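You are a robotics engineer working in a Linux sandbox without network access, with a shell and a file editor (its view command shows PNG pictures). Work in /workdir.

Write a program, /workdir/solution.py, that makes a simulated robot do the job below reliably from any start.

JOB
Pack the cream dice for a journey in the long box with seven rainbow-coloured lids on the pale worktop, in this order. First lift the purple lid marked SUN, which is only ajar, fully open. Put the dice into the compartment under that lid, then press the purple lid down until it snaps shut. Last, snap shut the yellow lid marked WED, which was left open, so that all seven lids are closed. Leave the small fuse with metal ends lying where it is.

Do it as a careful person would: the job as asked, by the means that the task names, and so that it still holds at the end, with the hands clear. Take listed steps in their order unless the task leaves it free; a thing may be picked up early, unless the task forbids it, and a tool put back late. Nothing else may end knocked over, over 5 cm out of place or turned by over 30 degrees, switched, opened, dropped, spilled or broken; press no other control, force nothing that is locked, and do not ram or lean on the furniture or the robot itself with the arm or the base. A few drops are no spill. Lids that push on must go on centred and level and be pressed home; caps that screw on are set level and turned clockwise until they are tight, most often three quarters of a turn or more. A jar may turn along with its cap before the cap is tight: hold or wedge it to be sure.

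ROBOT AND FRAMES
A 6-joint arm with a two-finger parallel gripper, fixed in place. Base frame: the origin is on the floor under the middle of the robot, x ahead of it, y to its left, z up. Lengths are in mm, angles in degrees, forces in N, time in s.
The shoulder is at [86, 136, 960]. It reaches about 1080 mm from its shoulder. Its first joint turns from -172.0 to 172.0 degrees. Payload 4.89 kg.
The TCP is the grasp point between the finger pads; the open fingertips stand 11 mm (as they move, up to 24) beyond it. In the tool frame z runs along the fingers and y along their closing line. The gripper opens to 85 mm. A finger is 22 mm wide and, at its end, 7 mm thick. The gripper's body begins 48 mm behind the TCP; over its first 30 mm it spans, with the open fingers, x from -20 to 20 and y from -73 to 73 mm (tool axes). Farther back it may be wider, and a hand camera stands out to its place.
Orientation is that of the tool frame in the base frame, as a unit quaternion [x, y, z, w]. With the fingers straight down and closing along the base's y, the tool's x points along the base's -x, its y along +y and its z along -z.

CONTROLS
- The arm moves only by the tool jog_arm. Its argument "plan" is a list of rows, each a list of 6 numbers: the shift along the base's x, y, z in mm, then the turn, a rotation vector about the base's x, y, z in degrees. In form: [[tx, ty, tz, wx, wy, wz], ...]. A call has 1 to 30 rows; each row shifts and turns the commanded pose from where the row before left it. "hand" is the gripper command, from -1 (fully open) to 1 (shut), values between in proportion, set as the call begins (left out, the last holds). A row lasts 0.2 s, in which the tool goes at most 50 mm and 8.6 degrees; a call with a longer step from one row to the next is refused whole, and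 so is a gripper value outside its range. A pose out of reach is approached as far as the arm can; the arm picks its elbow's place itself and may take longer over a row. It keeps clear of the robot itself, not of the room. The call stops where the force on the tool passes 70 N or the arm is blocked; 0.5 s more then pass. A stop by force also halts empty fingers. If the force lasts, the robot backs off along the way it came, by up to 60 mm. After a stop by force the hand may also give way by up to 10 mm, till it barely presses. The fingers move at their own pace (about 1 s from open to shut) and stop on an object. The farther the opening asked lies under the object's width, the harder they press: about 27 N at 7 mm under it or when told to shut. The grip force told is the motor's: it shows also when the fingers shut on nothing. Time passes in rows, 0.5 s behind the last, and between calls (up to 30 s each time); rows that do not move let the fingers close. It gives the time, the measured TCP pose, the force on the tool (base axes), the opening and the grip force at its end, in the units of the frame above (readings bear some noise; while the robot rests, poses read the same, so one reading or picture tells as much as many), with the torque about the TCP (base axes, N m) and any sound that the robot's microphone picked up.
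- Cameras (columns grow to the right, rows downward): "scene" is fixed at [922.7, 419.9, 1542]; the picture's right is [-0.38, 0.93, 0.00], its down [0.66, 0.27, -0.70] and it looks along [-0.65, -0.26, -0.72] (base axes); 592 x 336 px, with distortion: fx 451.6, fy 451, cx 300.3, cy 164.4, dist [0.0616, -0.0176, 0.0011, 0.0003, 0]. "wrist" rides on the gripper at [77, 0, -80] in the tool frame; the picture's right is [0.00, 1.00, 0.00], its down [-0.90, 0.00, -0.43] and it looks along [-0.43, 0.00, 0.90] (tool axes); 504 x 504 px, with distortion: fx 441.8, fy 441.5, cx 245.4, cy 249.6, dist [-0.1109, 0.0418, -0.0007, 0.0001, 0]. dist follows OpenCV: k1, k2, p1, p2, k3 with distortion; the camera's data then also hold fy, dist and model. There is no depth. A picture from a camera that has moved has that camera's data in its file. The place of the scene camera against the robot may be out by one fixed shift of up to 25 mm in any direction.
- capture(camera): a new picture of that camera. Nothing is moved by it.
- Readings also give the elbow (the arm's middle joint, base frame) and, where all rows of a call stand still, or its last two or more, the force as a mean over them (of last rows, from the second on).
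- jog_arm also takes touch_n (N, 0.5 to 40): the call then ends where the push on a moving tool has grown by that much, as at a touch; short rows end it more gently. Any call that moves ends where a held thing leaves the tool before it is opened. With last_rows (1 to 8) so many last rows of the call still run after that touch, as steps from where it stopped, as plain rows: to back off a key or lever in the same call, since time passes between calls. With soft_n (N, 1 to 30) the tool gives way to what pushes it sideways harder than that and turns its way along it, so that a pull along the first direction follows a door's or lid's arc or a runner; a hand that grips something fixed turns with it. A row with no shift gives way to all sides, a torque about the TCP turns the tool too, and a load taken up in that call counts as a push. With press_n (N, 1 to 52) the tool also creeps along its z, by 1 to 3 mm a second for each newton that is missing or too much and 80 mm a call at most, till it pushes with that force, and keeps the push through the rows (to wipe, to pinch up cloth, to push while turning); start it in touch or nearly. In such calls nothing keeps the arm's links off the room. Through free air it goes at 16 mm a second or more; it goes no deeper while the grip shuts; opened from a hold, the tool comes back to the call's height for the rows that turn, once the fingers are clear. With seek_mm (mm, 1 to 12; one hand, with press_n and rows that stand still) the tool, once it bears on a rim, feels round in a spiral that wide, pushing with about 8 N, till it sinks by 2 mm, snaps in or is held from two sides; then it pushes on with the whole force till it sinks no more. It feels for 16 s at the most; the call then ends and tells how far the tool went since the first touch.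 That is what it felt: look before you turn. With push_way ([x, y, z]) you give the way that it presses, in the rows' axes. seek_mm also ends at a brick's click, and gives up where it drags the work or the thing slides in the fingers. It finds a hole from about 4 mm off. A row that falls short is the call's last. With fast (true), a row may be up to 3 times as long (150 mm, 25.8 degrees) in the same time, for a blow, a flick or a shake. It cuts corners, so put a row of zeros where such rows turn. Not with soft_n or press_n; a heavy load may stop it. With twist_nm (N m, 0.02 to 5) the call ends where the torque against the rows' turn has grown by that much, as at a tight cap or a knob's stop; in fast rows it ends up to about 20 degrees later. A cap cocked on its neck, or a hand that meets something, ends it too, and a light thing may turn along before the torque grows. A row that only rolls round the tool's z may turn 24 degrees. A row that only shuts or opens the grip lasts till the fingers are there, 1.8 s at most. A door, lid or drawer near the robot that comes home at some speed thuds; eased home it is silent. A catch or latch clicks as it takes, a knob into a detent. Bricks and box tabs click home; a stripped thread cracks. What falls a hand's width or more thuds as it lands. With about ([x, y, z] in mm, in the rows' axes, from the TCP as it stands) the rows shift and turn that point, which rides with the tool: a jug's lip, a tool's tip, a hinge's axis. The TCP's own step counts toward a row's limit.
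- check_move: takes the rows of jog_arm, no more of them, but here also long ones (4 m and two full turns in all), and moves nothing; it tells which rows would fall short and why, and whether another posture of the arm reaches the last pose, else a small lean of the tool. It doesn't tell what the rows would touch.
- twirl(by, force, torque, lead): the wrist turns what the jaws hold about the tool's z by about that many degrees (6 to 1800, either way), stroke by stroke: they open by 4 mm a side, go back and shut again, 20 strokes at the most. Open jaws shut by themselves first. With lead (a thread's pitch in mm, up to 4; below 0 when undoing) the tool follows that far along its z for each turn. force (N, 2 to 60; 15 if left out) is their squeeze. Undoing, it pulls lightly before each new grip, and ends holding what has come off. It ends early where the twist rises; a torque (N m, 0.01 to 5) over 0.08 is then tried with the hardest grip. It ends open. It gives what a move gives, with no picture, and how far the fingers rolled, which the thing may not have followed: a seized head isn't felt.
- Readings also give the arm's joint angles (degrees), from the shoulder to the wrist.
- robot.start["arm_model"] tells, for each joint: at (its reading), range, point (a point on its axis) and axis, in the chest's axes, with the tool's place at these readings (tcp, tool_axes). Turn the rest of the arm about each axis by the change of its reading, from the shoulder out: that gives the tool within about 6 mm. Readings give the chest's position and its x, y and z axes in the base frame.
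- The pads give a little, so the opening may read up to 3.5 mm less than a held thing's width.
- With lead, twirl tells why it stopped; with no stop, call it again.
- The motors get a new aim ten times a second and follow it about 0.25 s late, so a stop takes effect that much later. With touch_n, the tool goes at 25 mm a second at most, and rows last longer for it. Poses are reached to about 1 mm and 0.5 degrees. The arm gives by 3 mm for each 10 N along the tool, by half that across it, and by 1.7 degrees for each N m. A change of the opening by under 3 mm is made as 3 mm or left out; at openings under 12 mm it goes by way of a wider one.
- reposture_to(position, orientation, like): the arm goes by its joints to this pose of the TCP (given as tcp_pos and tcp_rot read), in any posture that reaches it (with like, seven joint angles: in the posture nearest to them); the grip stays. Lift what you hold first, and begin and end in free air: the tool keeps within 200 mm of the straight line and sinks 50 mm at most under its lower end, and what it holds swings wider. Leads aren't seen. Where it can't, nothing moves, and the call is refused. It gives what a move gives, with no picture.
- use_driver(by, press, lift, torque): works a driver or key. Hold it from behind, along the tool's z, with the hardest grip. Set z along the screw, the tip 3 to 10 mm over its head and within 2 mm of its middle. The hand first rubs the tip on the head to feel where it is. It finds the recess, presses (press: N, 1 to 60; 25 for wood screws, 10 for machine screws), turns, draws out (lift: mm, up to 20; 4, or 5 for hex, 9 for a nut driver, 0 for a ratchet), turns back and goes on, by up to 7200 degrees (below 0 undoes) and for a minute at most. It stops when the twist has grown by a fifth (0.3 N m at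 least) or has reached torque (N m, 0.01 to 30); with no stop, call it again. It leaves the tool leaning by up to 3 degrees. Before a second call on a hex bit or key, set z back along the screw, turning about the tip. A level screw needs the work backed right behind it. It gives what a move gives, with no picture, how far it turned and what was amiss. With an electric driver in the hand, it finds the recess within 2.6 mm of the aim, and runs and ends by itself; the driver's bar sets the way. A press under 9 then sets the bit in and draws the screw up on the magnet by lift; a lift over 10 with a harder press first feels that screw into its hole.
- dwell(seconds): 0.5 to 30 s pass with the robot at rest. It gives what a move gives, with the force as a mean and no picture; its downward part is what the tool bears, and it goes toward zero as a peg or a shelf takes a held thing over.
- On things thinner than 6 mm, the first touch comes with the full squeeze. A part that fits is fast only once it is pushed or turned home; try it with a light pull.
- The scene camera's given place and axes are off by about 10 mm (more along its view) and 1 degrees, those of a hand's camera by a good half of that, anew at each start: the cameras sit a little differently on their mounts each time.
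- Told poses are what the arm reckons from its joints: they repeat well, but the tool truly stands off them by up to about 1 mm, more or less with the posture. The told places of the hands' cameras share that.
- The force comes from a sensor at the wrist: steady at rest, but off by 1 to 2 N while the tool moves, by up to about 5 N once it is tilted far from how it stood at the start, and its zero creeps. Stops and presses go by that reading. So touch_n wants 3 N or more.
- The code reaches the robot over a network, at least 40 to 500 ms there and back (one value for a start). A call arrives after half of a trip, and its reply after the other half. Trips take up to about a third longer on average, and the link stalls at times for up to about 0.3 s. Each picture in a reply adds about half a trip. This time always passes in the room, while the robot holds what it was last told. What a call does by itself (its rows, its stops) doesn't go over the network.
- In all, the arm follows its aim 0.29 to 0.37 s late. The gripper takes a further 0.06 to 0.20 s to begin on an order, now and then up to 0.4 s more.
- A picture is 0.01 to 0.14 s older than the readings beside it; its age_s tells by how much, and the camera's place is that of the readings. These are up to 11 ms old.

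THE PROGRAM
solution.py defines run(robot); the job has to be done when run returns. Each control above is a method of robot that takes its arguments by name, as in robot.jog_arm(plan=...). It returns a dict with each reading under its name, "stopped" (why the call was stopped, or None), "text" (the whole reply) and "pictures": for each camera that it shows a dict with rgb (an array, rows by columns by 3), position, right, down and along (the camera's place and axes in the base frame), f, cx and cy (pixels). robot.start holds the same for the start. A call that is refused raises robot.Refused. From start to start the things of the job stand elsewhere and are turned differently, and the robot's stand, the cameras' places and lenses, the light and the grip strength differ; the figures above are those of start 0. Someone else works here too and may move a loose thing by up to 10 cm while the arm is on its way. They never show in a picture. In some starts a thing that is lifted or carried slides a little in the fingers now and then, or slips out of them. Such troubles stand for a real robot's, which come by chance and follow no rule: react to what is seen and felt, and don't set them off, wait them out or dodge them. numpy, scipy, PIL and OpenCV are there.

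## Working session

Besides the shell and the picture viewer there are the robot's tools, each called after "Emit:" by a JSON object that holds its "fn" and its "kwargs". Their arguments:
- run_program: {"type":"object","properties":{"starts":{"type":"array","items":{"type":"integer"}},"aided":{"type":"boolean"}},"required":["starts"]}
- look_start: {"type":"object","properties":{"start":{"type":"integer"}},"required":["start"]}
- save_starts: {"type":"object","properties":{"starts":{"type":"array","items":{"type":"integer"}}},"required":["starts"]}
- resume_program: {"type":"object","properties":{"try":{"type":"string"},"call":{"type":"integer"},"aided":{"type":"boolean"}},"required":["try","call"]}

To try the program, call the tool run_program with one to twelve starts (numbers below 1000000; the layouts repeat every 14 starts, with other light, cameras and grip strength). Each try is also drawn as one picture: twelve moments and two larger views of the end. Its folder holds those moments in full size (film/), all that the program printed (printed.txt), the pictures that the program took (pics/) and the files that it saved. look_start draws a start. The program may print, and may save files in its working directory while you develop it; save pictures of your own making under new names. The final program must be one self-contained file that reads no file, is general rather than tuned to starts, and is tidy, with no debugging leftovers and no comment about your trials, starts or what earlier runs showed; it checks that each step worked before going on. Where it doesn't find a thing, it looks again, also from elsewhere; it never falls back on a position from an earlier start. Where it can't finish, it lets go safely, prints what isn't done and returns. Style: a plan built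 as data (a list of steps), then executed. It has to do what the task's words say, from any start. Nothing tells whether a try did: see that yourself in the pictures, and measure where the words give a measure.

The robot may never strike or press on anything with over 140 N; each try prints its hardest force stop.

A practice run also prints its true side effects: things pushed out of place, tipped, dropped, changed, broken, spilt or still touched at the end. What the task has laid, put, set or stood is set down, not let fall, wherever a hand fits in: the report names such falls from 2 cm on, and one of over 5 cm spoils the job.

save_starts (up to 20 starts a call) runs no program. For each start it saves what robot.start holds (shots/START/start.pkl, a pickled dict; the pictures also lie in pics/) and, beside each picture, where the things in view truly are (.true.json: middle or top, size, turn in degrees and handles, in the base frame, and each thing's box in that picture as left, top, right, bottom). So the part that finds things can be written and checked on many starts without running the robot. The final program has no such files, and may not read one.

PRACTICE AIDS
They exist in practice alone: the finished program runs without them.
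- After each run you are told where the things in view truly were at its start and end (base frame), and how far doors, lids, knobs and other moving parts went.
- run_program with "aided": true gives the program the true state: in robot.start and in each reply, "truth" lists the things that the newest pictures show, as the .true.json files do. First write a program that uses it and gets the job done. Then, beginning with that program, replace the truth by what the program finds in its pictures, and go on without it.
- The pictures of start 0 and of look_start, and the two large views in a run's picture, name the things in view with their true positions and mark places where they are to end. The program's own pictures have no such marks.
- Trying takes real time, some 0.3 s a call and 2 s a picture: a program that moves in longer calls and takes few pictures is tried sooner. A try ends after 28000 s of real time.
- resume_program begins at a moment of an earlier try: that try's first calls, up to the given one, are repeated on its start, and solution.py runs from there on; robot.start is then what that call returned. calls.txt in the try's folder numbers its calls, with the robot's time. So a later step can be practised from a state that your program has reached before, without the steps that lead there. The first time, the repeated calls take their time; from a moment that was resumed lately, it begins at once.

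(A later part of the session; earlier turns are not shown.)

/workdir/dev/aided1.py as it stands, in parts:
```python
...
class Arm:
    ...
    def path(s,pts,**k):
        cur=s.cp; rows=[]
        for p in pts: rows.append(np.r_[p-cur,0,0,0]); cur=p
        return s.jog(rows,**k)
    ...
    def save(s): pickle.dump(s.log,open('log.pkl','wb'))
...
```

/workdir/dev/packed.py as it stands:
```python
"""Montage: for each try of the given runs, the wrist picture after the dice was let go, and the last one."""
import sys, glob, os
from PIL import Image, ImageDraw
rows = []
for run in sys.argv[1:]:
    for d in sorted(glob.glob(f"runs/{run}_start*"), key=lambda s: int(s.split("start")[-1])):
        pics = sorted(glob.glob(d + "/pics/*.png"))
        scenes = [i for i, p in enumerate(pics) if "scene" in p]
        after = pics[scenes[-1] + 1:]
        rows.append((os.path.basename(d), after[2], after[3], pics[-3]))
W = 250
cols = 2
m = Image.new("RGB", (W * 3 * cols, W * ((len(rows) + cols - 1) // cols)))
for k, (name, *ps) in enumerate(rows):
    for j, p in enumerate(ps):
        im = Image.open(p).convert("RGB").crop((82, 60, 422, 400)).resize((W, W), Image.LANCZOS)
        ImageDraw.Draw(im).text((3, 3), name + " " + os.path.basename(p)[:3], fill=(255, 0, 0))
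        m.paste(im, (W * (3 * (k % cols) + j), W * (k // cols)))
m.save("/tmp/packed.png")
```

Emit:
{"fn": "run_program", "kwargs": {"starts": [200,201,202,203,204,205,206]}}

```text
start 200: the program ran to its end; ended at 169 s after 89 calls; force stops 0; side effects: none; picture: runs/019_start200/film.png
truly, at the start (base frame, mm): morning pill box Sunday lid middle [689.0, 424.0, 947.0], turned to 35.0 degrees (shut 0.0, open 125.0); wooden dice middle [404.0, 558.0, 919.0], turned 137.0 degrees; pill box top [690.0, 421.0, 912.0], turned 22.0 degrees; morning pill box Wednesday lid middle [583.0, 409.0, 954.0], turned to 110.0 degrees (shut 0.0, open 125.0); morning pill box Monday lid middle [546.0, 362.0, 934.0], turned to -0.0 degrees (shut 0.0, open 125.0); morning pill box Tuesday lid middle [570.0, 372.0, 934.0], turned to -0.0 degrees (shut 0.0, open 125.0); morning pill box Thursday lid middle [618.0, 391.0, 934.0], turned to -0.0 degrees (shut 0.0, open 125.0); morning pill box middle [618.0, 392.0, 921.0], turned 22.0 degrees; morning pill box Friday lid middle [643.0, 401.0, 934.0], turned to -0.0 degrees (shut 0.0, open 125.0); morning pill box Saturday lid middle [667.0, 410.0, 934.0], turned to -0.0 degrees (shut 0.0, open 125.0)
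truly, at the end (base frame, mm): morning pill box Sunday lid middle [690.0, 421.0, 934.0], turned to -0.0 degrees (shut 0.0, open 125.0); wooden dice middle [692.0, 415.0, 923.0], turned 108.0 degrees; pill box top [690.0, 422.0, 912.0], turned 22.0 degrees; morning pill box Wednesday lid middle [594.0, 382.0, 934.0], turned to -0.0 degrees (shut 0.0, open 125.0); morning pill box Tuesday lid middle [570.0, 372.0, 934.0], turned to -0.0 degrees (shut 0.0, open 125.0); morning pill box Thursday lid middle [618.0, 392.0, 934.0], turned to -0.0 degrees (shut 0.0, open 125.0); morning pill box Monday lid middle [546.0, 362.0, 934.0], turned to -0.0 degrees (shut 0.0, open 125.0); morning pill box Friday lid middle [642.0, 402.0, 934.0], turned to -0.0 degrees (shut 0.0, open 125.0); morning pill box Saturday lid middle [666.0, 411.0, 934.0], turned to -0.0 degrees (shut 0.0, open 125.0); morning pill box middle [618.0, 393.0, 921.0], turned 22.0 degrees; thirteen amp fuse middle [520.0, 530.0, 913.0], turned -90.0 degrees; filter jug funnel middle [520.0, 750.0, 1065.0], turned -90.0 degrees; filter jug middle [520.0, 722.0, 985.0], turned -90.0 degrees; washing-up sponge middle [370.0, 620.0, 926.0]
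truly, parts that move: morning pill box Sunday lid turns from 0 (shut) to 125 (open) degrees: 35 at the start, -0 to 125 on the way, -0 at the end; morning pill box Wednesday lid turns from 0 (shut) to 125 (open) degrees: 110 at the start, -0 to 110.1 on the way, -0 at the end; morning pill box Monday lid turns from 0 (shut) to 125 (open) degrees: -0 at the start, -0 to -0 on the way, -0 at the end; morning pill box Tuesday lid turns from 0 (shut) to 125 (open) degrees: -0 at the start, -0 to -0 on the way, -0 at the end; morning pill box Thursday lid turns from 0 (shut) to 125 (open) degrees: -0 at the start, -0 to -0 on the way, -0 at the end; morning pill box Friday lid turns from 0 (shut) to 125 (open) degrees: -0 at the start, -0 to -0 on the way, -0 at the end; morning pill box Saturday lid turns from 0 (shut) to 125 (open) degrees: -0 at the start, -0 to -0 on the way, -0 at the end; kitchen drawer unit top drawer slides from 0 (shut) to 500 (open) mm: 0 at the start, 0 to 0 on the way, 0 at the end
Done: find the box and its lids.
Done: lift the SUN lid fully open.
Done: put the dice into the SUN compartment.
Done: snap the SUN lid shut.
Done: snap the WED lid shut.
Done: see that all seven lids are shut.

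start 201: the program ran to its end; ended at 176 s after 90 calls; force stops 0; side effects: none; picture: runs/019_start201/film.png
truly, at the start (base frame, mm): morning pill box Sunday lid middle [746.0, 477.0, 947.0], turned to 35.0 degrees (shut 0.0, open 125.0); wooden dice middle [396.0, 390.0, 919.0], turned 172.0 degrees; pill box top [743.0, 475.0, 912.0], turned -57.0 degrees; morning pill box Wednesday lid middle [711.0, 579.0, 954.0], turned to 110.0 degrees (shut 0.0, open 125.0); washing-up sponge middle [270.0, 620.0, 926.0]; washing-up liquid middle [245.0, 730.0, 1022.0], turned -90.0 degrees; thirteen amp fuse middle [420.0, 530.0, 913.0], turned -90.0 degrees; filter jug funnel middle [420.0, 750.0, 1065.0], turned -90.0 degrees
truly, at the end (base frame, mm): morning pill box Sunday lid middle [743.0, 475.0, 934.0], turned to -0.0 degrees (shut 0.0, open 125.0); wooden dice middle [742.0, 476.0, 923.0], turned -139.0 degrees; pill box top [744.0, 476.0, 912.0], turned -57.0 degrees; morning pill box Wednesday lid middle [687.0, 562.0, 934.0], turned to -0.0 degrees (shut 0.0, open 125.0); morning pill box Thursday lid middle [701.0, 541.0, 934.0], turned to -0.0 degrees (shut 0.0, open 125.0); morning pill box Friday lid middle [715.0, 519.0, 934.0], turned to -0.0 degrees (shut 0.0, open 125.0); morning pill box Tuesday lid middle [672.0, 584.0, 934.0], turned to -0.0 degrees (shut 0.0, open 125.0); morning pill box Saturday lid middle [729.0, 497.0, 934.0], turned to -0.0 degrees (shut 0.0, open 125.0); morning pill box Monday lid middle [658.0, 606.0, 934.0], turned to -0.0 degrees (shut 0.0, open 125.0); morning pill box middle [702.0, 541.0, 921.0], turned -57.0 degrees; kettle lid middle [904.0, 716.0, 1125.0], turned to -0.0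 degrees (shut 0.0, open 82.0); filter jug funnel middle [420.0, 750.0, 1065.0], turned -90.0 degrees; kettle middle [895.0, 743.0, 1024.0], turned 110.0 degrees; thirteen amp fuse middle [420.0, 530.0, 913.0], turned -90.0 degrees; filter jug middle [420.0, 722.0, 985.0], turned -90.0 degrees; kettle base middle [906.0, 713.0, 921.0], turned 110.0 degrees
truly, parts that move: morning pill box Sunday lid turns from 0 (shut) to 125 (open) degrees: 35 at the start, -0 to 125 on the way, -0 at the end; morning pill box Wednesday lid turns from 0 (shut) to 125 (open) degrees: 110 at the start, -0 to 110.1 on the way, -0 at the end; morning pill box Thursday lid turns from 0 (shut) to 125 (open) degrees: -0 at the start, -0 to -0 on the way, -0 at the end; morning pill box Friday lid turns from 0 (shut) to 125 (open) degrees: -0 at the start, -0 to -0 on the way, -0 at the end; morning pill box Tuesday lid turns from 0 (shut) to 125 (open) degrees: -0 at the start, -0 to -0 on the way, -0 at the end; morning pill box Saturday lid turns from 0 (shut) to 125 (open) degrees: -0 at the start, -0 to -0 on the way, -0 at the end; morning pill box Monday lid turns from 0 (shut) to 125 (open) degrees: -0 at the start, -0 to -0 on the way, -0 at the end; kettle lid turns from 0 (shut) to 82 (open) degrees: -0 at the start, -0 to -0 on the way, -0 at the end
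Done: find the box and its lids.
Done: lift the SUN lid fully open.
Done: put the dice into the SUN compartment.
Done: snap the SUN lid shut.
Done: snap the WED lid shut.
Done: see that all seven lids are shut.

start 202: the program ran to its end; ended at 165 s after 94 calls; force stops 0; side effects: none; picture: runs/019_start202/film.png
truly, at the start (base frame, mm): morning pill box Sunday lid middle [720.0, 368.0, 947.0], turned to 35.0 degrees (shut 0.0, open 125.0); wooden dice middle [421.0, 393.0, 919.0], turned -84.0 degrees; pill box top [720.0, 365.0, 912.0], turned 8.0 degrees; morning pill box Wednesday lid middle [613.0, 379.0, 954.0], turned to 110.0 degrees (shut 0.0, open 125.0); morning pill box Monday lid middle [566.0, 342.0, 934.0], turned to -0.0 degrees (shut 0.0, open 125.0); morning pill box Tuesday lid middle [592.0, 346.0, 934.0], turned to -0.0 degrees (shut 0.0, open 125.0); morning pill box Thursday lid middle [643.0, 353.0, 934.0], turned to -0.0 degrees (shut 0.0, open 125.0); morning pill box Friday lid middle [669.0, 357.0, 934.0], turned to -0.0 degrees (shut 0.0, open 125.0); morning pill box middle [643.0, 354.0, 921.0], turned 8.0 degrees; morning pill box Saturday lid middle [695.0, 360.0, 934.0], turned to -0.0 degrees (shut 0.0, open 125.0)
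truly, at the end (base frame, mm): morning pill box Sunday lid middle [720.0, 366.0, 934.0], turned to -0.0 degrees (shut 0.0, open 125.0); pill box top [720.0, 367.0, 912.0], turned 9.0 degrees; morning pill box Wednesday lid middle [618.0, 350.0, 934.0], turned to -0.0 degrees (shut 0.0, open 125.0); morning pill box Tuesday lid middle [592.0, 346.0, 934.0], turned to -0.0 degrees (shut 0.0, open 125.0); morning pill box Thursday lid middle [643.0, 354.0, 934.0], turned to -0.0 degrees (shut 0.0, open 125.0); morning pill box Monday lid middle [566.0, 342.0, 934.0], turned to -0.0 degrees (shut 0.0, open 125.0); morning pill box Friday lid middle [669.0, 358.0, 934.0], turned to -0.0 degrees (shut 0.0, open 125.0); morning pill box Saturday lid middle [695.0, 362.0, 934.0], turned to -0.0 degrees (shut 0.0, open 125.0); morning pill box middle [643.0, 355.0, 921.0], turned 9.0 degrees; thirteen amp fuse middle [520.0, 530.0, 913.0], turned -90.0 degrees; filter jug funnel middle [520.0, 750.0, 1065.0], turned -90.0 degrees
truly, parts that move: morning pill box Sunday lid turns from 0 (shut) to 125 (open) degrees: 35 at the start, -0 to 125 on the way, -0 at the end; morning pill box Wednesday lid turns from 0 (shut) to 125 (open) degrees: 110 at the start, -0 to 110.1 on the way, -0 at the end; morning pill box Monday lid turns from 0 (shut) to 125 (open) degrees: -0 at the start, -0 to -0 on the way, -0 at the end; morning pill box Tuesday lid turns from 0 (shut) to 125 (open) degrees: -0 at the start, -0 to -0 on the way, -0 at the end; morning pill box Thursday lid turns from 0 (shut) to 125 (open) degrees: -0 at the start, -0 to -0 on the way, -0 at the end; morning pill box Friday lid turns from 0 (shut) to 125 (open) degrees: -0 at the start, -0 to -0 on the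 way, -0 at the end; morning pill box Saturday lid turns from 0 (shut) to 125 (open) degrees: -0 at the start, -0 to -0 on the way, -0 at the end; kitchen drawer unit top drawer slides from 0 (shut) to 500 (open) mm: 0 at the start, 0 to 0 on the way, 0 at the end
Done: find the box and its lids.
Done: lift the SUN lid fully open.
Done: put the dice into the SUN compartment.
Done: snap the SUN lid shut.
Done: snap the WED lid shut.
Done: see that all seven lids are shut.

start 203: the program ran to its end; ended at 153 s after 97 calls; force stops 0; side effects: none; picture: runs/019_start203/film.png
truly, at the start (base frame, mm): morning pill box Sunday lid middle [673.0, 353.0, 947.0], turned to 35.0 degrees (shut 0.0, open 125.0); wooden dice middle [525.0, 498.0, 919.0], turned -123.0 degrees; pill box top [672.0, 350.0, 912.0], turned -22.0 degrees; morning pill box Wednesday lid middle [587.0, 417.0, 954.0], turned to 110.0 degrees (shut 0.0, open 125.0); morning pill box Monday lid middle [528.0, 409.0, 934.0], turned to -0.0 degrees (shut 0.0, open 125.0); morning pill box Tuesday lid middle [552.0, 399.0, 934.0], turned to -0.0 degrees (shut 0.0, open 125.0); morning pill box Thursday lid middle [600.0, 379.0, 934.0], turned to -0.0 degrees (shut 0.0, open 125.0); morning pill box middle [600.0, 380.0, 921.0], turned -22.0 degrees; thirteen amp fuse middle [470.0, 530.0, 913.0], turned -90.0 degrees; morning pill box Friday lid middle [624.0, 369.0, 934.0], turned to -0.0 degrees (shut 0.0, open 125.0); morning pill box Saturday lid middle [648.0, 359.0, 934.0], turned to -0.0 degrees (shut 0.0, open 125.0); washing-up sponge middle [320.0, 620.0, 926.0]; filter jug funnel middle [470.0, 750.0, 1065.0], turned -90.0 degrees; filter jug middle [470.0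, 722.0, 985.0], turned -90.0 degrees; washing-up liquid middle [295.0, 730.0, 1022.0], turned -90.0 degrees; kitchen drawer unit top drawer middle [520.0, 569.0, 772.0], slid to 0.0 (shut 0.0, open 500.0)
truly, at the end (base frame, mm): morning pill box Sunday lid middle [673.0, 351.0, 934.0], turned to -0.0 degrees (shut 0.0, open 125.0); pill box top [673.0, 351.0, 912.0], turned -22.0 degrees; morning pill box Wednesday lid middle [576.0, 389.0, 934.0], turned to -0.0 degrees (shut 0.0, open 125.0); morning pill box Thursday lid middle [600.0, 380.0, 934.0], turned to -0.0 degrees (shut 0.0, open 125.0); morning pill box Tuesday lid middle [552.0, 399.0, 934.0], turned to -0.0 degrees (shut 0.0, open 125.0); morning pill box Friday lid middle [624.0, 370.0, 934.0], turned to -0.0 degrees (shut 0.0, open 125.0); morning pill box Monday lid middle [528.0, 409.0, 934.0], turned to -0.0 degrees (shut 0.0, open 125.0); morning pill box Saturday lid middle [648.0, 360.0, 934.0], turned to -0.0 degrees (shut 0.0, open 125.0); morning pill box middle [601.0, 381.0, 921.0], turned -22.0 degrees; thirteen amp fuse middle [470.0, 530.0, 913.0], turned -90.0 degrees; filter jug funnel middle [470.0, 750.0, 1065.0], turned -90.0 degrees; filter jug middle [470.0, 722.0, 985.0], turned -90.0 degrees; washing-up sponge middle [320.0, 620.0, 926.0]; kitchen drawer unit top drawer middle [520.0, 569.0, 772.0], slid to 0.0 (shut 0.0, open 500.0)
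truly, parts that move: morning pill box Sunday lid turns from 0 (shut) to 125 (open) degrees: 35 at the start, -0 to 125 on the way, -0 at the end; morning pill box Wednesday lid turns from 0 (shut) to 125 (open) degrees: 110 at the start, -0 to 110.1 on the way, -0 at the end; morning pill box Monday lid turns from 0 (shut) to 125 (open) degrees: -0 at the start, -0 to -0 on the way, -0 at the end; morning pill box Tuesday lid turns from 0 (shut) to 125 (open) degrees: -0 at the start, -0 to -0 on the way, -0 at the end; morning pill box Thursday lid turns from 0 (shut) to 125 (open) degrees: -0 at the start, -0 to -0 on the way, -0 at the end; morning pill box Friday lid turns from 0 (shut) to 125 (open) degrees: -0 at the start, -0 to -0 on the way, -0 at the end; morning pill box Saturday lid turns from 0 (shut) to 125 (open) degrees: -0 at the start, -0 to -0 on the way, -0 at the end; kitchen drawer unit top drawer slides from 0 (shut) to 500 (open) mm: 0 at the start, 0 to 0 on the way, 0 at the end
Done: find the box and its lids.
Done: lift the SUN lid fully open.
Done: put the dice into the SUN compartment.
Done: snap the SUN lid shut.
Done: snap the WED lid shut.
Done: see that all seven lids are shut.

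start 204: the program ran to its end; ended at 183 s after 95 calls; force stops 0; side effects: none; picture: runs/019_start204/film.png
truly, at the start (base frame, mm): morning pill box Sunday lid middle [626.0, 529.0, 947.0], turned to 35.0 degrees (shut 0.0, open 125.0); wooden dice middle [367.0, 490.0, 919.0], turned -13.0 degrees; pill box top [629.0, 531.0, 912.0], turned 126.0 degrees; morning pill box Wednesday lid middle [667.0, 430.0, 954.0], turned to 110.0 degrees (shut 0.0, open 125.0)
truly, at the end (base frame, mm): morning pill box Sunday lid middle [628.0, 530.0, 934.0], turned to -0.0 degrees (shut 0.0, open 125.0); wooden dice middle [631.0, 533.0, 923.0], turned -58.0 degrees; pill box top [627.0, 530.0, 912.0], turned 127.0 degrees; morning pill box Wednesday lid middle [690.0, 447.0, 934.0], turned to -0.0 degrees (shut 0.0, open 125.0); morning pill box Thursday lid middle [675.0, 468.0, 934.0], turned to -0.0 degrees (shut 0.0, open 125.0); morning pill box Friday lid middle [659.0, 489.0, 934.0], turned to -0.0 degrees (shut 0.0, open 125.0); morning pill box Saturday lid middle [643.0, 510.0, 934.0], turned to -0.0 degrees (shut 0.0, open 125.0); morning pill box Tuesday lid middle [706.0, 427.0, 934.0], turned to -0.0 degrees (shut 0.0, open 125.0); morning pill box Monday lid middle [722.0, 406.0, 934.0], turned to -0.0 degrees (shut 0.0, open 125.0); morning pill box middle [674.0, 468.0, 921.0], turned 127.0 degrees; thirteen amp fuse middle [520.0, 580.0, 913.0], turned -90.0 degrees; filter jug funnel middle [520.0, 800.0, 1065.0], turned -90.0 degrees; filter jug middle [520.0, 772.0, 985.0], turned -90.0 degrees
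truly, parts that move: morning pill box Sunday lid turns from 0 (shut) to 125 (open) degrees: 35 at the start, -0 to 125 on the way, -0 at the end; morning pill box Wednesday lid turns from 0 (shut) to 125 (open) degrees: 110 at the start, -0 to 110.1 on the way, -0 at the end; morning pill box Friday lid turns from 0 (shut) to 125 (open) degrees: -0 at the start, -0 to -0 on the way, -0 at the end; morning pill box Thursday lid turns from 0 (shut) to 125 (open) degrees: -0 at the start, -0 to -0 on the way, -0 at the end; morning pill box Saturday lid turns from 0 (shut) to 125 (open) degrees: -0 at the start, -0 to -0 on the way, -0 at the end; morning pill box Tuesday lid turns from 0 (shut) to 125 (open) degrees: -0 at the start, -0 to -0 on the way, -0 at the end; morning pill box Monday lid turns from 0 (shut) to 125 (open) degrees: -0 at the start, -0 to -0 on the way, -0 at the end; kitchen drawer unit top drawer slides from 0 (shut) to 500 (open) mm: 0 at the start, 0 to 0 on the way, 0 at the end
Done: find the box and its lids.
Done: lift the SUN lid fully open.
Done: put the dice into the SUN compartment.
Done: snap the SUN lid shut.
Done: snap the WED lid shut.
Done: see that all seven lids are shut.

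start 205: the program ran to its end; ended at 192 s after 106 calls; force stops 0; side effects: none; picture: runs/019_start205/film.png
truly, at the start (base frame, mm): morning pill box Sunday lid middle [615.0, 581.0, 947.0], turned to 35.0 degrees (shut 0.0, open 125.0); wooden dice middle [515.0, 465.0, 919.0], turned -98.0 degrees; pill box top [614.0, 578.0, 912.0], turned -18.0 degrees; morning pill box Wednesday lid middle [524.0, 638.0, 954.0], turned to 110.0 degrees (shut 0.0, open 125.0)
truly, at the end (base frame, mm): morning pill box Sunday lid middle [614.0, 578.0, 934.0], turned to -0.0 degrees (shut 0.0, open 125.0); wooden dice middle [615.0, 579.0, 923.0], turned -106.0 degrees; pill box top [615.0, 579.0, 912.0], turned -18.0 degrees; morning pill box Wednesday lid middle [515.0, 610.0, 934.0], turned to -0.0 degrees (shut 0.0, open 125.0); morning pill box Thursday lid middle [540.0, 602.0, 934.0], turned to -0.0 degrees (shut 0.0, open 125.0); morning pill box Tuesday lid middle [491.0, 618.0, 934.0], turned to -0.0 degrees (shut 0.0, open 125.0); morning pill box Friday lid middle [565.0, 594.0, 934.0], turned to -0.0 degrees (shut 0.0, open 125.0); morning pill box Monday lid middle [466.0, 626.0, 934.0], turned to -0.0 degrees (shut 0.0, open 125.0); morning pill box Saturday lid middle [590.0, 586.0, 934.0], turned to -0.0 degrees (shut 0.0, open 125.0); filter jug funnel middle [420.0, 800.0, 1065.0], turned -90.0 degrees; morning pill box middle [540.0, 603.0, 921.0], turned -18.0 degrees; thirteen amp fuse middle [420.0, 580.0, 913.0], turned -90.0 degrees; filter jug middle [420.0, 772.0, 985.0], turned -90.0 degrees; washing-up sponge middle [270.0, 670.0, 926.0]; washing-up liquid middle [245.0, 780.0, 1022.0], turned -90.0 degrees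; kitchen drawer unit top drawer middle [470.0, 619.0, 772.0], slid to 0.0 (shut 0.0, open 500.0)
truly, parts that move: morning pill box Sunday lid turns from 0 (shut) to 125 (open) degrees: 35 at the start, -0 to 125 on the way, -0 at the end; morning pill box Wednesday lid turns from 0 (shut) to 125 (open) degrees: 110 at the start, -0 to 110.1 on the way, -0 at the end; morning pill box Tuesday lid turns from 0 (shut) to 125 (open) degrees: -0 at the start, -0 to -0 on the way, -0 at the end; morning pill box Monday lid turns from 0 (shut) to 125 (open) degrees: -0 at the start, -0 to -0 on the way, -0 at the end; morning pill box Thursday lid turns from 0 (shut) to 125 (open) degrees: -0 at the start, -0 to -0 on the way, -0 at the end; morning pill box Friday lid turns from 0 (shut) to 125 (open) degrees: -0 at the start, -0 to -0 on the way, -0 at the end; morning pill box Saturday lid turns from 0 (shut) to 125 (open) degrees: -0 at the start, -0 to -0 on the way, -0 at the end; kitchen drawer unit top drawer slides from 0 (shut) to 500 (open) mm: 0 at the start, 0 to 0 on the way, 0 at the end
Done: find the box and its lids.
Done: lift the SUN lid fully open.
Trouble: the dice isn't where it was.
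Done: put the dice into the SUN compartment.
Done: snap the SUN lid shut.
Done: snap the WED lid shut.
Done: see that all seven lids are shut.

start 206: the program ran to its end; ended at 220 s after 109 calls; force stops 0; side effects: none; picture: runs/019_start206/film.png
truly, at the start (base frame, mm): morning pill box Sunday lid middle [736.0, 513.0, 947.0], turned to 35.0 degrees (shut 0.0, open 125.0); wooden dice middle [354.0, 553.0, 919.0], turned -27.0 degrees; pill box top [739.0, 511.0, 912.0], turned 50.0 degrees; morning pill box Wednesday lid middle [650.0, 450.0, 954.0], turned to 110.0 degrees (shut 0.0, open 125.0); morning pill box Monday lid middle [640.0, 390.0, 934.0], turned to -0.0 degrees (shut 0.0, open 125.0); morning pill box Tuesday lid middle [657.0, 410.0, 934.0], turned to -0.0 degrees (shut 0.0, open 125.0); thirteen amp fuse middle [520.0, 580.0, 913.0], turned -90.0 degrees; morning pill box Thursday lid middle [690.0, 450.0, 934.0], turned to -0.0 degrees (shut 0.0, open 125.0); morning pill box middle [689.0, 451.0, 921.0], turned 50.0 degrees; morning pill box Friday lid middle [706.0, 470.0, 934.0], turned to -0.0 degrees (shut 0.0, open 125.0); morning pill box Saturday lid middle [723.0, 490.0, 934.0], turned to -0.0 degrees (shut 0.0, open 125.0); washing-up sponge middle [370.0, 670.0, 926.0]
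truly, at the end (base frame, mm): morning pill box Sunday lid middle [740.0, 513.0, 934.0], turned to -0.0 degrees (shut 0.0, open 125.0); pill box top [739.0, 513.0, 912.0], turned 51.0 degrees; morning pill box Wednesday lid middle [674.0, 432.0, 934.0], turned to -0.0 degrees (shut 0.0, open 125.0); morning pill box Thursday lid middle [691.0, 452.0, 934.0], turned to -0.0 degrees (shut 0.0, open 125.0); morning pill box Tuesday lid middle [658.0, 412.0, 934.0], turned to -0.0 degrees (shut 0.0, open 125.0); morning pill box Friday lid middle [707.0, 472.0, 934.0], turned to -0.0 degrees (shut 0.0, open 125.0); morning pill box Monday lid middle [641.0, 392.0, 934.0], turned to -0.0 degrees (shut 0.0, open 125.0); morning pill box Saturday lid middle [724.0, 492.0, 934.0], turned to -0.0 degrees (shut 0.0, open 125.0); morning pill box middle [690.0, 453.0, 921.0], turned 51.0 degrees; filter jug funnel middle [520.0, 800.0, 1065.0], turned -90.0 degrees; filter jug middle [520.0, 772.0, 985.0], turned -90.0 degrees; kitchen drawer unit top drawer middle [570.0, 619.0, 772.0], slid to 0.0 (shut 0.0, open 500.0)
truly, parts that move: morning pill box Sunday lid turns from 0 (shut) to 125 (open) degrees: 35 at the start, -0 to 125 on the way, -0 at the end; morning pill box Wednesday lid turns from 0 (shut) to 125 (open) degrees: 110 at the start, -0 to 110.1 on the way, -0 at the end; morning pill box Monday lid turns from 0 (shut) to 125 (open) degrees: -0 at the start, -0 to -0 on the way, -0 at the end; morning pill box Tuesday lid turns from 0 (shut) to 125 (open) degrees: -0 at the start, -0 to -0 on the way, -0 at the end; morning pill box Thursday lid turns from 0 (shut) to 125 (open) degrees: -0 at the start, -0 to -0 on the way, -0 at the end; morning pill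 box Friday lid turns from 0 (shut) to 125 (open) degrees: -0 at the start, -0 to -0 on the way, -0 at the end; morning pill box Saturday lid turns from 0 (shut) to 125 (open) degrees: -0 at the start, -0 to -0 on the way, -0 at the end; kitchen drawer unit top drawer slides from 0 (shut) to 500 (open) mm: 0 at the start, 0 to 0 on the way, 0 at the end
Done: find the box and its lids.
Done: lift the SUN lid fully open.
Trouble: the dice isn't where it was.
Done: put the dice into the SUN compartment.
Done: snap the SUN lid shut.
Done: snap the WED lid shut.
Done: see that all seven lids are shut.
```

Emit:
{"fn": "run_program", "kwargs": {"starts": [207,208,209,210,211,212,213]}}

```text
start 207: the program ran to its end; ended at 209 s after 113 calls; force stops 0; side effects: none; picture: runs/020_start207/film.png
truly, at the start (base frame, mm): morning pill box Sunday lid middle [804.0, 610.0, 947.0], turned to 35.0 degrees (shut 0.0, open 125.0); wooden dice middle [585.0, 579.0, 919.0], turned 170.0 degrees; pill box top [803.0, 607.0, 912.0], turned -8.0 degrees; morning pill box Wednesday lid middle [704.0, 649.0, 954.0], turned to 110.0 degrees (shut 0.0, open 125.0)
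truly, at the end (base frame, mm): morning pill box Sunday lid middle [804.0, 607.0, 934.0], turned to -0.0 degrees (shut 0.0, open 125.0); pill box top [804.0, 608.0, 912.0], turned -7.0 degrees; morning pill box Wednesday lid middle [700.0, 620.0, 934.0], turned to -0.0 degrees (shut 0.0, open 125.0); morning pill box Tuesday lid middle [675.0, 623.0, 934.0], turned to -0.0 degrees (shut 0.0, open 125.0); morning pill box Monday lid middle [649.0, 626.0, 934.0], turned to -0.0 degrees (shut 0.0, open 125.0); morning pill box Thursday lid middle [726.0, 617.0, 934.0], turned to -0.0 degrees (shut 0.0, open 125.0); morning pill box Friday lid middle [752.0, 614.0, 934.0], turned to -0.0 degrees (shut 0.0, open 125.0); morning pill box Saturday lid middle [778.0, 610.0, 934.0], turned to -0.0 degrees (shut 0.0, open 125.0); morning pill box middle [726.0, 618.0, 921.0], turned -7.0 degrees; kettle lid middle [954.0, 766.0, 1125.0], turned to -0.0 degrees (shut 0.0, open 82.0); filter jug funnel middle [470.0, 800.0, 1065.0], turned -90.0 degrees; thirteen amp fuse middle [470.0, 580.0, 913.0], turned -90.0 degrees; filter jug middle [470.0, 772.0, 985.0], turned -90.0 degrees; kettle middle [945.0, 793.0, 1024.0], turned 110.0 degrees
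truly, parts that move: morning pill box Sunday lid turns from 0 (shut) to 125 (open) degrees: 35 at the start, -0 to 125 on the way, -0 at the end; morning pill box Wednesday lid turns from 0 (shut) to 125 (open) degrees: 110 at the start, -0 to 110.1 on the way, -0 at the end; morning pill box Monday lid turns from 0 (shut) to 125 (open) degrees: -0 at the start, -0 to -0 on the way, -0 at the end; morning pill box Tuesday lid turns from 0 (shut) to 125 (open) degrees: -0 at the start, -0 to -0 on the way, -0 at the end; morning pill box Thursday lid turns from 0 (shut) to 125 (open) degrees: -0 at the start, -0 to -0 on the way, -0 at the end; morning pill box Friday lid turns from 0 (shut) to 125 (open) degrees: -0 at the start, -0 to -0 on the way, -0 at the end; morning pill box Saturday lid turns from 0 (shut) to 125 (open) degrees: -0 at the start, -0 to -0 on the way, -0 at the end; kettle lid turns from 0 (shut) to 82 (open) degrees: -0 at the start, -0 to -0 on the way, -0 at the end
Done: find the box and its lids.
Done: lift the SUN lid fully open.
Trouble: a move ended early (stopped in row 1: the held thing left the tool; the commanded pose is now the measured one).
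Done: put the dice into the SUN compartment.
Done: snap the SUN lid shut.
Done: snap the WED lid shut.
Done: see that all seven lids are shut.

start 208: the program ran to its end; ended at 265 s after 135 calls; force stops 0; side effects: none; picture: runs/020_start208/film.png
truly, at the start (base frame, mm): morning pill box Sunday lid middle [743.0, 552.0, 947.0], turned to 35.0 degrees (shut 0.0, open 125.0); wooden dice middle [387.0, 328.0, 919.0], turned -53.0 degrees; pill box top [746.0, 551.0, 912.0], turned 65.0 degrees; morning pill box Wednesday lid middle [676.0, 468.0, 954.0], turned to 110.0 degrees (shut 0.0, open 125.0); morning pill box Monday lid middle [681.0, 409.0, 934.0], turned to -0.0 degrees (shut 0.0, open 125.0)
truly, at the end (base frame, mm): morning pill box Sunday lid middle [745.0, 551.0, 934.0], turned to -0.0 degrees (shut 0.0, open 125.0); pill box top [744.0, 552.0, 912.0], turned 66.0 degrees; morning pill box Wednesday lid middle [703.0, 456.0, 934.0], turned to -0.0 degrees (shut 0.0, open 125.0); morning pill box Thursday lid middle [713.0, 480.0, 934.0], turned to -0.0 degrees (shut 0.0, open 125.0); morning pill box Tuesday lid middle [692.0, 433.0, 934.0], turned to -0.0 degrees (shut 0.0, open 125.0); morning pill box Friday lid middle [724.0, 504.0, 934.0], turned to -0.0 degrees (shut 0.0, open 125.0); morning pill box Monday lid middle [681.0, 409.0, 934.0], turned to -0.0 degrees (shut 0.0, open 125.0); morning pill box Saturday lid middle [735.0, 527.0, 934.0], turned to -0.0 degrees (shut 0.0, open 125.0); morning pill box middle [712.0, 480.0, 921.0], turned 66.0 degrees; thirteen amp fuse middle [520.0, 530.0, 913.0], turned -90.0 degrees; filter jug funnel middle [520.0, 750.0, 1065.0], turned -90.0 degrees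; filter jug middle [520.0, 722.0, 985.0], turned -90.0 degrees; kettle lid middle [1005.0, 716.0, 1125.0], turned to -0.0 degrees (shut 0.0, open 82.0)
truly, parts that move: morning pill box Sunday lid turns from 0 (shut) to 125 (open) degrees: 35 at the start, -0 to 125 on the way, -0 at the end; morning pill box Wednesday lid turns from 0 (shut) to 125 (open) degrees: 110 at the start, -0 to 110.1 on the way, -0 at the end; morning pill box Monday lid turns from 0 (shut) to 125 (open) degrees: -0 at the start, -0 to -0 on the way, -0 at the end; morning pill box Tuesday lid turns from 0 (shut) to 125 (open) degrees: -0 at the start, -0 to -0 on the way, -0 at the end; morning pill box Thursday lid turns from 0 (shut) to 125 (open) degrees: -0 at the start, -0 to -0 on the way, -0 at the end; morning pill box Friday lid turns from 0 (shut) to 125 (open) degrees: -0 at the start, -0 to -0 on the way, -0 at the end; morning pill box Saturday lid turns from 0 (shut) to 125 (open) degrees: -0 at the start, -0 to -0 on the way, -0 at the end; kettle lid turns from 0 (shut) to 82 (open) degrees: -0 at the start, -0 to -0 on the way, -0 at the end
Done: find the box and its lids.
Done: lift the SUN lid fully open.
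Trouble: a move ended early (stopped in row 11: the held thing left the tool; the commanded pose is now the measured one).
Done: put the dice into the SUN compartment.
Done: snap the SUN lid shut.
Done: snap the WED lid shut.
Done: see that all seven lids are shut.

start 209: the program ran to its end; ended at 178 s after 93 calls; force stops 0; side effects: none; picture: runs/020_start209/film.png
truly, at the start (base frame, mm): morning pill box Sunday lid middle [798.0, 384.0, 947.0], turned to 35.0 degrees (shut 0.0, open 125.0); wooden dice middle [659.0, 511.0, 919.0], turned 35.0 degrees; pill box top [797.0, 381.0, 912.0], turned -23.0 degrees; morning pill box Wednesday lid middle [712.0, 448.0, 954.0], turned to 110.0 degrees (shut 0.0, open 125.0); washing-up liquid middle [345.0, 730.0, 1022.0], turned -90.0 degrees; washing-up sponge middle [370.0, 620.0, 926.0]; kitchen sink tap spout middle [57.0, 847.0, 1182.0], turned to 0.0 degrees (shut 0.0, open 60.0)
truly, at the end (base frame, mm): morning pill box Sunday lid middle [797.0, 381.0, 934.0], turned to -0.0 degrees (shut 0.0, open 125.0); pill box top [798.0, 382.0, 912.0], turned -22.0 degrees; morning pill box Wednesday lid middle [701.0, 420.0, 934.0], turned to -0.0 degrees (shut 0.0, open 125.0); morning pill box Thursday lid middle [725.0, 411.0, 934.0], turned to -0.0 degrees (shut 0.0, open 125.0); morning pill box Tuesday lid middle [677.0, 430.0, 934.0], turned to -0.0 degrees (shut 0.0, open 125.0); morning pill box Friday lid middle [749.0, 401.0, 934.0], turned to -0.0 degrees (shut 0.0, open 125.0); morning pill box Monday lid middle [653.0, 440.0, 934.0], turned to -0.0 degrees (shut 0.0, open 125.0); morning pill box Saturday lid middle [773.0, 391.0, 934.0], turned to -0.0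 degrees (shut 0.0, open 125.0); morning pill box middle [726.0, 411.0, 921.0], turned -22.0 degrees; thirteen amp fuse middle [520.0, 530.0, 913.0], turned -90.0 degrees; filter jug funnel middle [520.0, 750.0, 1065.0], turned -90.0 degrees
truly, parts that move: morning pill box Sunday lid turns from 0 (shut) to 125 (open) degrees: 35 at the start, -0 to 125 on the way, -0 at the end; morning pill box Wednesday lid turns from 0 (shut) to 125 (open) degrees: 110 at the start, -0 to 110.1 on the way, -0 at the end; kitchen sink tap spout turns from 0 (shut) to 60 (open) degrees: 0 at the start, 0 to 0 on the way, 0 at the end; morning pill box Monday lid turns from 0 (shut) to 125 (open) degrees: -0 at the start, -0 to -0 on the way, -0 at the end; morning pill box Tuesday lid turns from 0 (shut) to 125 (open) degrees: -0 at the start, -0 to -0 on the way, -0 at the end; morning pill box Thursday lid turns from 0 (shut) to 125 (open) degrees: -0 at the start, -0 to -0 on the way, -0 at the end; morning pill box Friday lid turns from 0 (shut) to 125 (open) degrees: -0 at the start, -0 to -0 on the way, -0 at the end; morning pill box Saturday lid turns from 0 (shut) to 125 (open) degrees: -0 at the start, -0 to -0 on the way, -0 at the end
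Done: find the box and its lids.
Done: lift the SUN lid fully open.
Done: put the dice into the SUN compartment.
Done: snap the SUN lid shut.
Done: snap the WED lid shut.
Done: see that all seven lids are shut.

start 210: the program ran to its end; ended at 186 s after 98 calls; force stops 0; side effects: none; picture: runs/020_start210/film.png
truly, at the start (base frame, mm): morning pill box Sunday lid middle [562.0, 406.0, 947.0], turned to 35.0 degrees (shut 0.0, open 125.0); wooden dice middle [371.0, 277.0, 919.0], turned -56.0 degrees; pill box top [565.0, 404.0, 912.0], turned 51.0 degrees; morning pill box Wednesday lid middle [477.0, 341.0, 954.0], turned to 110.0 degrees (shut 0.0, open 125.0); washing-up liquid middle [245.0, 680.0, 1022.0], turned -90.0 degrees; washing-up sponge middle [270.0, 570.0, 926.0]; filter jug funnel middle [420.0, 700.0, 1065.0], turned -90.0 degrees; thirteen amp fuse middle [420.0, 480.0, 913.0], turned -90.0 degrees; filter jug middle [420.0, 672.0, 985.0], turned -90.0 degrees; morning pill box Monday lid middle [468.0, 281.0, 934.0], turned to -0.0 degrees (shut 0.0, open 125.0); morning pill box Tuesday lid middle [484.0, 302.0, 934.0], turned to -0.0 degrees (shut 0.0, open 125.0); morning pill box Thursday lid middle [517.0, 342.0, 934.0], turned to -0.0 degrees (shut 0.0, open 125.0); morning pill box Friday lid middle [533.0, 363.0, 934.0], turned to -0.0 degrees (shut 0.0, open 125.0); morning pill box middle [516.0, 343.0, 921.0], turned 51.0 degrees; morning pill box Saturday lid middle [549.0, 383.0, 934.0], turned to -0.0 degrees (shut 0.0, open 125.0)
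truly, at the end (base frame, mm): morning pill box Sunday lid middle [563.0, 402.0, 934.0], turned to -0.0 degrees (shut 0.0, open 125.0); pill box top [562.0, 402.0, 912.0], turned 52.0 degrees; morning pill box Wednesday lid middle [498.0, 320.0, 934.0], turned to -0.0 degrees (shut 0.0, open 125.0); morning pill box Thursday lid middle [514.0, 341.0, 934.0], turned to -0.0 degrees (shut 0.0, open 125.0); morning pill box Tuesday lid middle [482.0, 300.0, 934.0], turned to -0.0 degrees (shut 0.0, open 125.0); morning pill box Friday lid middle [531.0, 361.0, 934.0], turned to -0.0 degrees (shut 0.0, open 125.0); morning pill box Monday lid middle [466.0, 280.0, 934.0], turned to -0.0 degrees (shut 0.0, open 125.0); morning pill box Saturday lid middle [547.0, 381.0, 934.0], turned to -0.0 degrees (shut 0.0, open 125.0); morning pill box middle [514.0, 341.0, 921.0], turned 52.0 degrees; thirteen amp fuse middle [420.0, 480.0, 913.0], turned -90.0 degrees; filter jug funnel middle [420.0, 700.0, 1065.0], turned -90.0 degrees; washing-up sponge middle [270.0, 570.0, 926.0]; filter jug middle [420.0, 672.0, 985.0], turned -90.0 degrees
truly, parts that move: morning pill box Sunday lid turns from 0 (shut) to 125 (open) degrees: 35 at the start, -0 to 125 on the way, -0 at the end; morning pill box Wednesday lid turns from 0 (shut) to 125 (open) degrees: 110 at the start, -0 to 110.1 on the way, -0 at the end; morning pill box Monday lid turns from 0 (shut) to 125 (open) degrees: -0 at the start, -0 to -0 on the way, -0 at the end; morning pill box Tuesday lid turns from 0 (shut) to 125 (open) degrees: -0 at the start, -0 to -0 on the way, -0 at the end; morning pill box Thursday lid turns from 0 (shut) to 125 (open) degrees: -0 at the start, -0 to -0 on the way, -0 at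 the end; morning pill box Friday lid turns from 0 (shut) to 125 (open) degrees: -0 at the start, -0 to -0 on the way, -0 at the end; morning pill box Saturday lid turns from 0 (shut) to 125 (open) degrees: -0 at the start, -0 to -0 on the way, -0 at the end; kitchen drawer unit top drawer slides from 0 (shut) to 500 (open) mm: 0 at the start, 0 to 0 on the way, 0 at the end
Done: find the box and its lids.
Done: lift the SUN lid fully open.
Done: put the dice into the SUN compartment.
Done: snap the SUN lid shut.
Done: snap the WED lid shut.
Done: see that all seven lids are shut.

start 211: the program ran to its end; ended at 160 s after 96 calls; force stops 0; side effects: none; picture: runs/020_start211/film.png
truly, at the start (base frame, mm): morning pill box Sunday lid middle [783.0, 316.0, 947.0], turned to 35.0 degrees (shut 0.0, open 125.0); wooden dice middle [535.0, 452.0, 919.0], turned -161.0 degrees; pill box top [780.0, 315.0, 912.0], turned -68.0 degrees; morning pill box Wednesday lid middle [767.0, 422.0, 954.0], turned to 110.0 degrees (shut 0.0, open 125.0)
truly, at the end (base frame, mm): morning pill box Sunday lid middle [780.0, 315.0, 934.0], turned to -0.0 degrees (shut 0.0, open 125.0); wooden dice middle [782.0, 316.0, 923.0], turned -165.0 degrees; pill box top [781.0, 315.0, 912.0], turned -67.0 degrees; morning pill box Wednesday lid middle [740.0, 410.0, 934.0], turned to -0.0 degrees (shut 0.0, open 125.0); morning pill box Thursday lid middle [750.0, 386.0, 934.0], turned to -0.0 degrees (shut 0.0, open 125.0); morning pill box Friday lid middle [760.0, 362.0, 934.0], turned to -0.0 degrees (shut 0.0, open 125.0); morning pill box Tuesday lid middle [730.0, 434.0, 934.0], turned to -0.0 degrees (shut 0.0, open 125.0); morning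 pill box Saturday lid middle [770.0, 339.0, 934.0], turned to -0.0 degrees (shut 0.0, open 125.0); morning pill box Monday lid middle [720.0, 458.0, 934.0], turned to -0.0 degrees (shut 0.0, open 125.0); morning pill box middle [751.0, 387.0, 921.0], turned -67.0 degrees; kettle lid middle [955.0, 666.0, 1125.0], turned to -0.0 degrees (shut 0.0, open 82.0); thirteen amp fuse middle [470.0, 480.0, 913.0], turned -90.0 degrees; kettle middle [946.0, 692.0, 1024.0], turned 110.0 degrees; filter jug funnel middle [470.0, 700.0, 1065.0], turned -90.0 degrees; filter jug middle [470.0, 672.0, 985.0], turned -90.0 degrees; kettle base middle [956.0, 663.0, 921.0], turned 110.0 degrees
truly, parts that move: morning pill box Sunday lid turns from 0 (shut) to 125 (open) degrees: 35 at the start, -0 to 125 on the way, -0 at the end; morning pill box Wednesday lid turns from 0 (shut) to 125 (open) degrees: 110 at the start, -0 to 110.1 on the way, -0 at the end; morning pill box Monday lid turns from 0 (shut) to 125 (open) degrees: -0 at the start, -0 to -0 on the way, -0 at the end; morning pill box Tuesday lid turns from 0 (shut) to 125 (open) degrees: -0 at the start, -0 to -0 on the way, -0 at the end; morning pill box Thursday lid turns from 0 (shut) to 125 (open) degrees: -0 at the start, -0 to -0 on the way, -0 at the end; morning pill box Friday lid turns from 0 (shut) to 125 (open) degrees: -0 at the start, -0 to -0 on the way, -0 at the end; morning pill box Saturday lid turns from 0 (shut) to 125 (open) degrees: -0 at the start, -0 to -0 on the way, -0 at the end; kettle lid turns from 0 (shut) to 82 (open) degrees: -0 at the start, -0 to -0 on the way, -0 at the end
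Done: find the box and its lids.
Done: lift the SUN lid fully open.
Done: put the dice into the SUN compartment.
Done: snap the SUN lid shut.
Done: snap the WED lid shut.
Done: see that all seven lids are shut.

start 212: the program ran to its end; ended at 164 s after 96 calls; force stops 0; side effects: none; picture: runs/020_start212/film.png
truly, at the start (base frame, mm): morning pill box Sunday lid middle [613.0, 351.0, 947.0], turned to 35.0 degrees (shut 0.0, open 125.0); wooden dice middle [329.0, 460.0, 919.0], turned -58.0 degrees; pill box top [610.0, 349.0, 912.0], turned -53.0 degrees; morning pill box Wednesday lid middle [571.0, 449.0, 954.0], turned to 110.0 degrees (shut 0.0, open 125.0); washing-up sponge middle [320.0, 620.0, 926.0]; washing-up liquid middle [295.0, 730.0, 1022.0], turned -90.0 degrees; kitchen sink tap spout middle [6.0, 847.0, 1182.0], turned to 0.0 degrees (shut 0.0, open 60.0)
truly, at the end (base frame, mm): morning pill box Sunday lid middle [609.0, 350.0, 934.0], turned to -0.0 degrees (shut 0.0, open 125.0); pill box top [610.0, 351.0, 912.0], turned -52.0 degrees; morning pill box Wednesday lid middle [546.0, 433.0, 934.0], turned to -0.0 degrees (shut 0.0, open 125.0); morning pill box Thursday lid middle [562.0, 412.0, 934.0], turned to -0.0 degrees (shut 0.0, open 125.0); morning pill box Friday lid middle [578.0, 392.0, 934.0], turned to -0.0 degrees (shut 0.0, open 125.0); morning pill box Tuesday lid middle [530.0, 453.0, 934.0], turned to -0.0 degrees (shut 0.0, open 125.0); morning pill box Saturday lid middle [594.0, 371.0, 934.0], turned to -0.0 degrees (shut 0.0, open 125.0); morning pill box Monday lid middle [514.0, 474.0, 934.0], turned to -0.0 degrees (shut 0.0, open 125.0); morning pill box middle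 [563.0, 413.0, 921.0], turned -52.0 degrees; thirteen amp fuse middle [470.0, 530.0, 913.0], turned -90.0 degrees; filter jug funnel middle [470.0, 750.0, 1065.0], turned -90.0 degrees; filter jug middle [470.0, 722.0, 985.0], turned -90.0 degrees; washing-up sponge middle [320.0, 620.0, 926.0]
truly, parts that move: morning pill box Sunday lid turns from 0 (shut) to 125 (open) degrees: 35 at the start, -0 to 125 on the way, -0 at the end; morning pill box Wednesday lid turns from 0 (shut) to 125 (open) degrees: 110 at the start, -0 to 110.1 on the way, -0 at the end; kitchen sink tap spout turns from 0 (shut) to 60 (open) degrees: 0 at the start, 0 to 0 on the way, 0 at the end; morning pill box Thursday lid turns from 0 (shut) to 125 (open) degrees: -0 at the start, -0 to -0 on the way, -0 at the end; morning pill box Tuesday lid turns from 0 (shut) to 125 (open) degrees: -0 at the start, -0 to -0 on the way, -0 at the end; morning pill box Friday lid turns from 0 (shut) to 125 (open) degrees: -0 at the start, -0 to -0 on the way, -0 at the end; morning pill box Monday lid turns from 0 (shut) to 125 (open) degrees: -0 at the start, -0 to -0 on the way, -0 at the end; morning pill box Saturday lid turns from 0 (shut) to 125 (open) degrees: -0 at the start, -0 to -0 on the way, -0 at the end
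Done: find the box and its lids.
Done: lift the SUN lid fully open.
Done: put the dice into the SUN compartment.
Done: snap the SUN lid shut.
Done: snap the WED lid shut.
Done: see that all seven lids are shut.

start 213: the program ran to its end; ended at 168 s after 87 calls; force stops 0; side effects: none; picture: runs/020_start213/film.png
truly, at the start (base frame, mm): morning pill box Sunday lid middle [666.0, 491.0, 947.0], turned to 35.0 degrees (shut 0.0, open 125.0); wooden dice middle [372.0, 587.0, 919.0], turned 29.0 degrees; pill box top [663.0, 491.0, 912.0], turned -94.0 degrees; morning pill box Wednesday lid middle [699.0, 593.0, 954.0], turned to 110.0 degrees (shut 0.0, open 125.0)
truly, at the end (base frame, mm): morning pill box Sunday lid middle [663.0, 491.0, 934.0], turned to -0.0 degrees (shut 0.0, open 125.0); pill box top [664.0, 491.0, 912.0], turned -93.0 degrees; morning pill box Wednesday lid middle [669.0, 595.0, 934.0], turned to -0.0 degrees (shut 0.0, open 125.0); morning pill box Friday lid middle [666.0, 543.0, 934.0], turned to -0.0 degrees (shut 0.0, open 125.0); morning pill box Thursday lid middle [668.0, 569.0, 934.0], turned to -0.0 degrees (shut 0.0, open 125.0); morning pill box Saturday lid middle [665.0, 517.0, 934.0], turned to -0.0 degrees (shut 0.0, open 125.0); morning pill box Tuesday lid middle [671.0, 621.0, 934.0], turned to -0.0 degrees (shut 0.0, open 125.0); morning pill box Monday lid middle [672.0, 647.0, 934.0], turned to -0.0 degrees (shut 0.0, open 125.0); morning pill box middle [669.0, 569.0, 921.0], turned -93.0 degrees; filter jug funnel middle [470.0, 800.0, 1065.0], turned -90.0 degrees; thirteen amp fuse middle [470.0, 580.0, 913.0], turned -90.0 degrees; filter jug middle [470.0, 772.0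, 985.0], turned -90.0 degrees; kettle lid middle [955.0, 766.0, 1125.0], turned to -0.0 degrees (shut 0.0, open 82.0); kettle middle [946.0, 792.0, 1024.0], turned 110.0 degrees
truly, parts that move: morning pill box Sunday lid turns from 0 (shut) to 125 (open) degrees: 35 at the start, -0 to 125 on the way, -0 at the end; morning pill box Wednesday lid turns from 0 (shut) to 125 (open) degrees: 110 at the start, -0 to 110.1 on the way, -0 at the end; morning pill box Saturday lid turns from 0 (shut) to 125 (open) degrees: -0 at the start, -0 to -0 on the way, -0 at the end; morning pill box Friday lid turns from 0 (shut) to 125 (open) degrees: -0 at the start, -0 to -0 on the way, -0 at the end; morning pill box Thursday lid turns from 0 (shut) to 125 (open) degrees: -0 at the start, -0 to -0 on the way, -0 at the end; morning pill box Tuesday lid turns from 0 (shut) to 125 (open) degrees: -0 at the start, -0 to -0 on the way, -0 at the end; morning pill box Monday lid turns from 0 (shut) to 125 (open) degrees: -0 at the start, -0 to -0 on the way, -0 at the end; kettle lid turns from 0 (shut) to 82 (open) degrees: -0 at the start, -0 to -0 on the way, -0 at the end
Done: find the box and its lids.
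Done: lift the SUN lid fully open.
Done: put the dice into the SUN compartment.
Done: snap the SUN lid shut.
Done: snap the WED lid shut.
Done: see that all seven lids are shut.
```

```bash
cd /workdir; sed -i 's/^W = 250/W = 170/; s/^cols = 2/cols = 3/' dev/packed.py; python3 dev/packed.py 019 020; md5sum solution.py; python3 - <<'EOF'
import glob, os
from PIL import Image, ImageDraw
rows = []
for d in ("019_start205", "019_start206", "020_start207", "020_start208"):
    pics = sorted(glob.glob(f"/workdir/runs/{d}/pics/*.png"))
    print(d, [os.path.basename(p)[:5] for p in pics[12:-11]])
    rows.append([p for p in pics[13:-11] if "wrist" in p])
W = 125
n = 12
lines = sum((len(r) + n - 1) // n for r in rows)
m = Image.new("RGB", (W * n, W * lines)); y = 0
for r in rows:
    for j, p in enumerate(r):
        im = Image.open(p).convert("RGB").resize((W, W), Image.LANCZOS)
        ImageDraw.Draw(im).text((2, 2), p.split("start")[1][:3] + " " + os.path.basename(p)[:3], fill=(255, 0, 0))
        m.paste(im, (W * (j % n), W * (y + j // n)))
    y += (len(r) + n - 1) // n
m.save("/tmp/slips.png")
EOF
```

```text
ee05a951495eead096e7a01013dc847c  solution.py
019_start205 ['036_w', '038_w', '042_w', '045_w', '048_w', '051_w', '054_w', '057_w', '061_w', '064_w', '066_w', '068_s', '074_w', '076_w', '083_w', '086_w']
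019_start206 ['039_w', '042_w', '046_w', '048_w', '052_w', '055_w', '059_w', '061_w', '065_w', '068_w', '070_w', '072_s', '079_w', '082_w', '089_w', '092_w']
020_start207 ['038_w', '040_w', '044_w', '047_w', '049_w', '051_s', '058_w', '061_w', '065_w', '067_w', '071_w', '074_w', '076_w', '078_s', '084_w', '086_w', '094_w', '097_w']
020_start208 ['039_w', '040_s', '043_w', '046_w', '049_w', '053_w', '057_w', '059_w', '062_w', '064_s', '072_w', '074_w', '078_w', '081_w', '082_s', '084_w', '088_w', '092_w', '096_w', '098_w', '100_w', '103_s', '110_w', '112_w', '123_w', '125_w']
```

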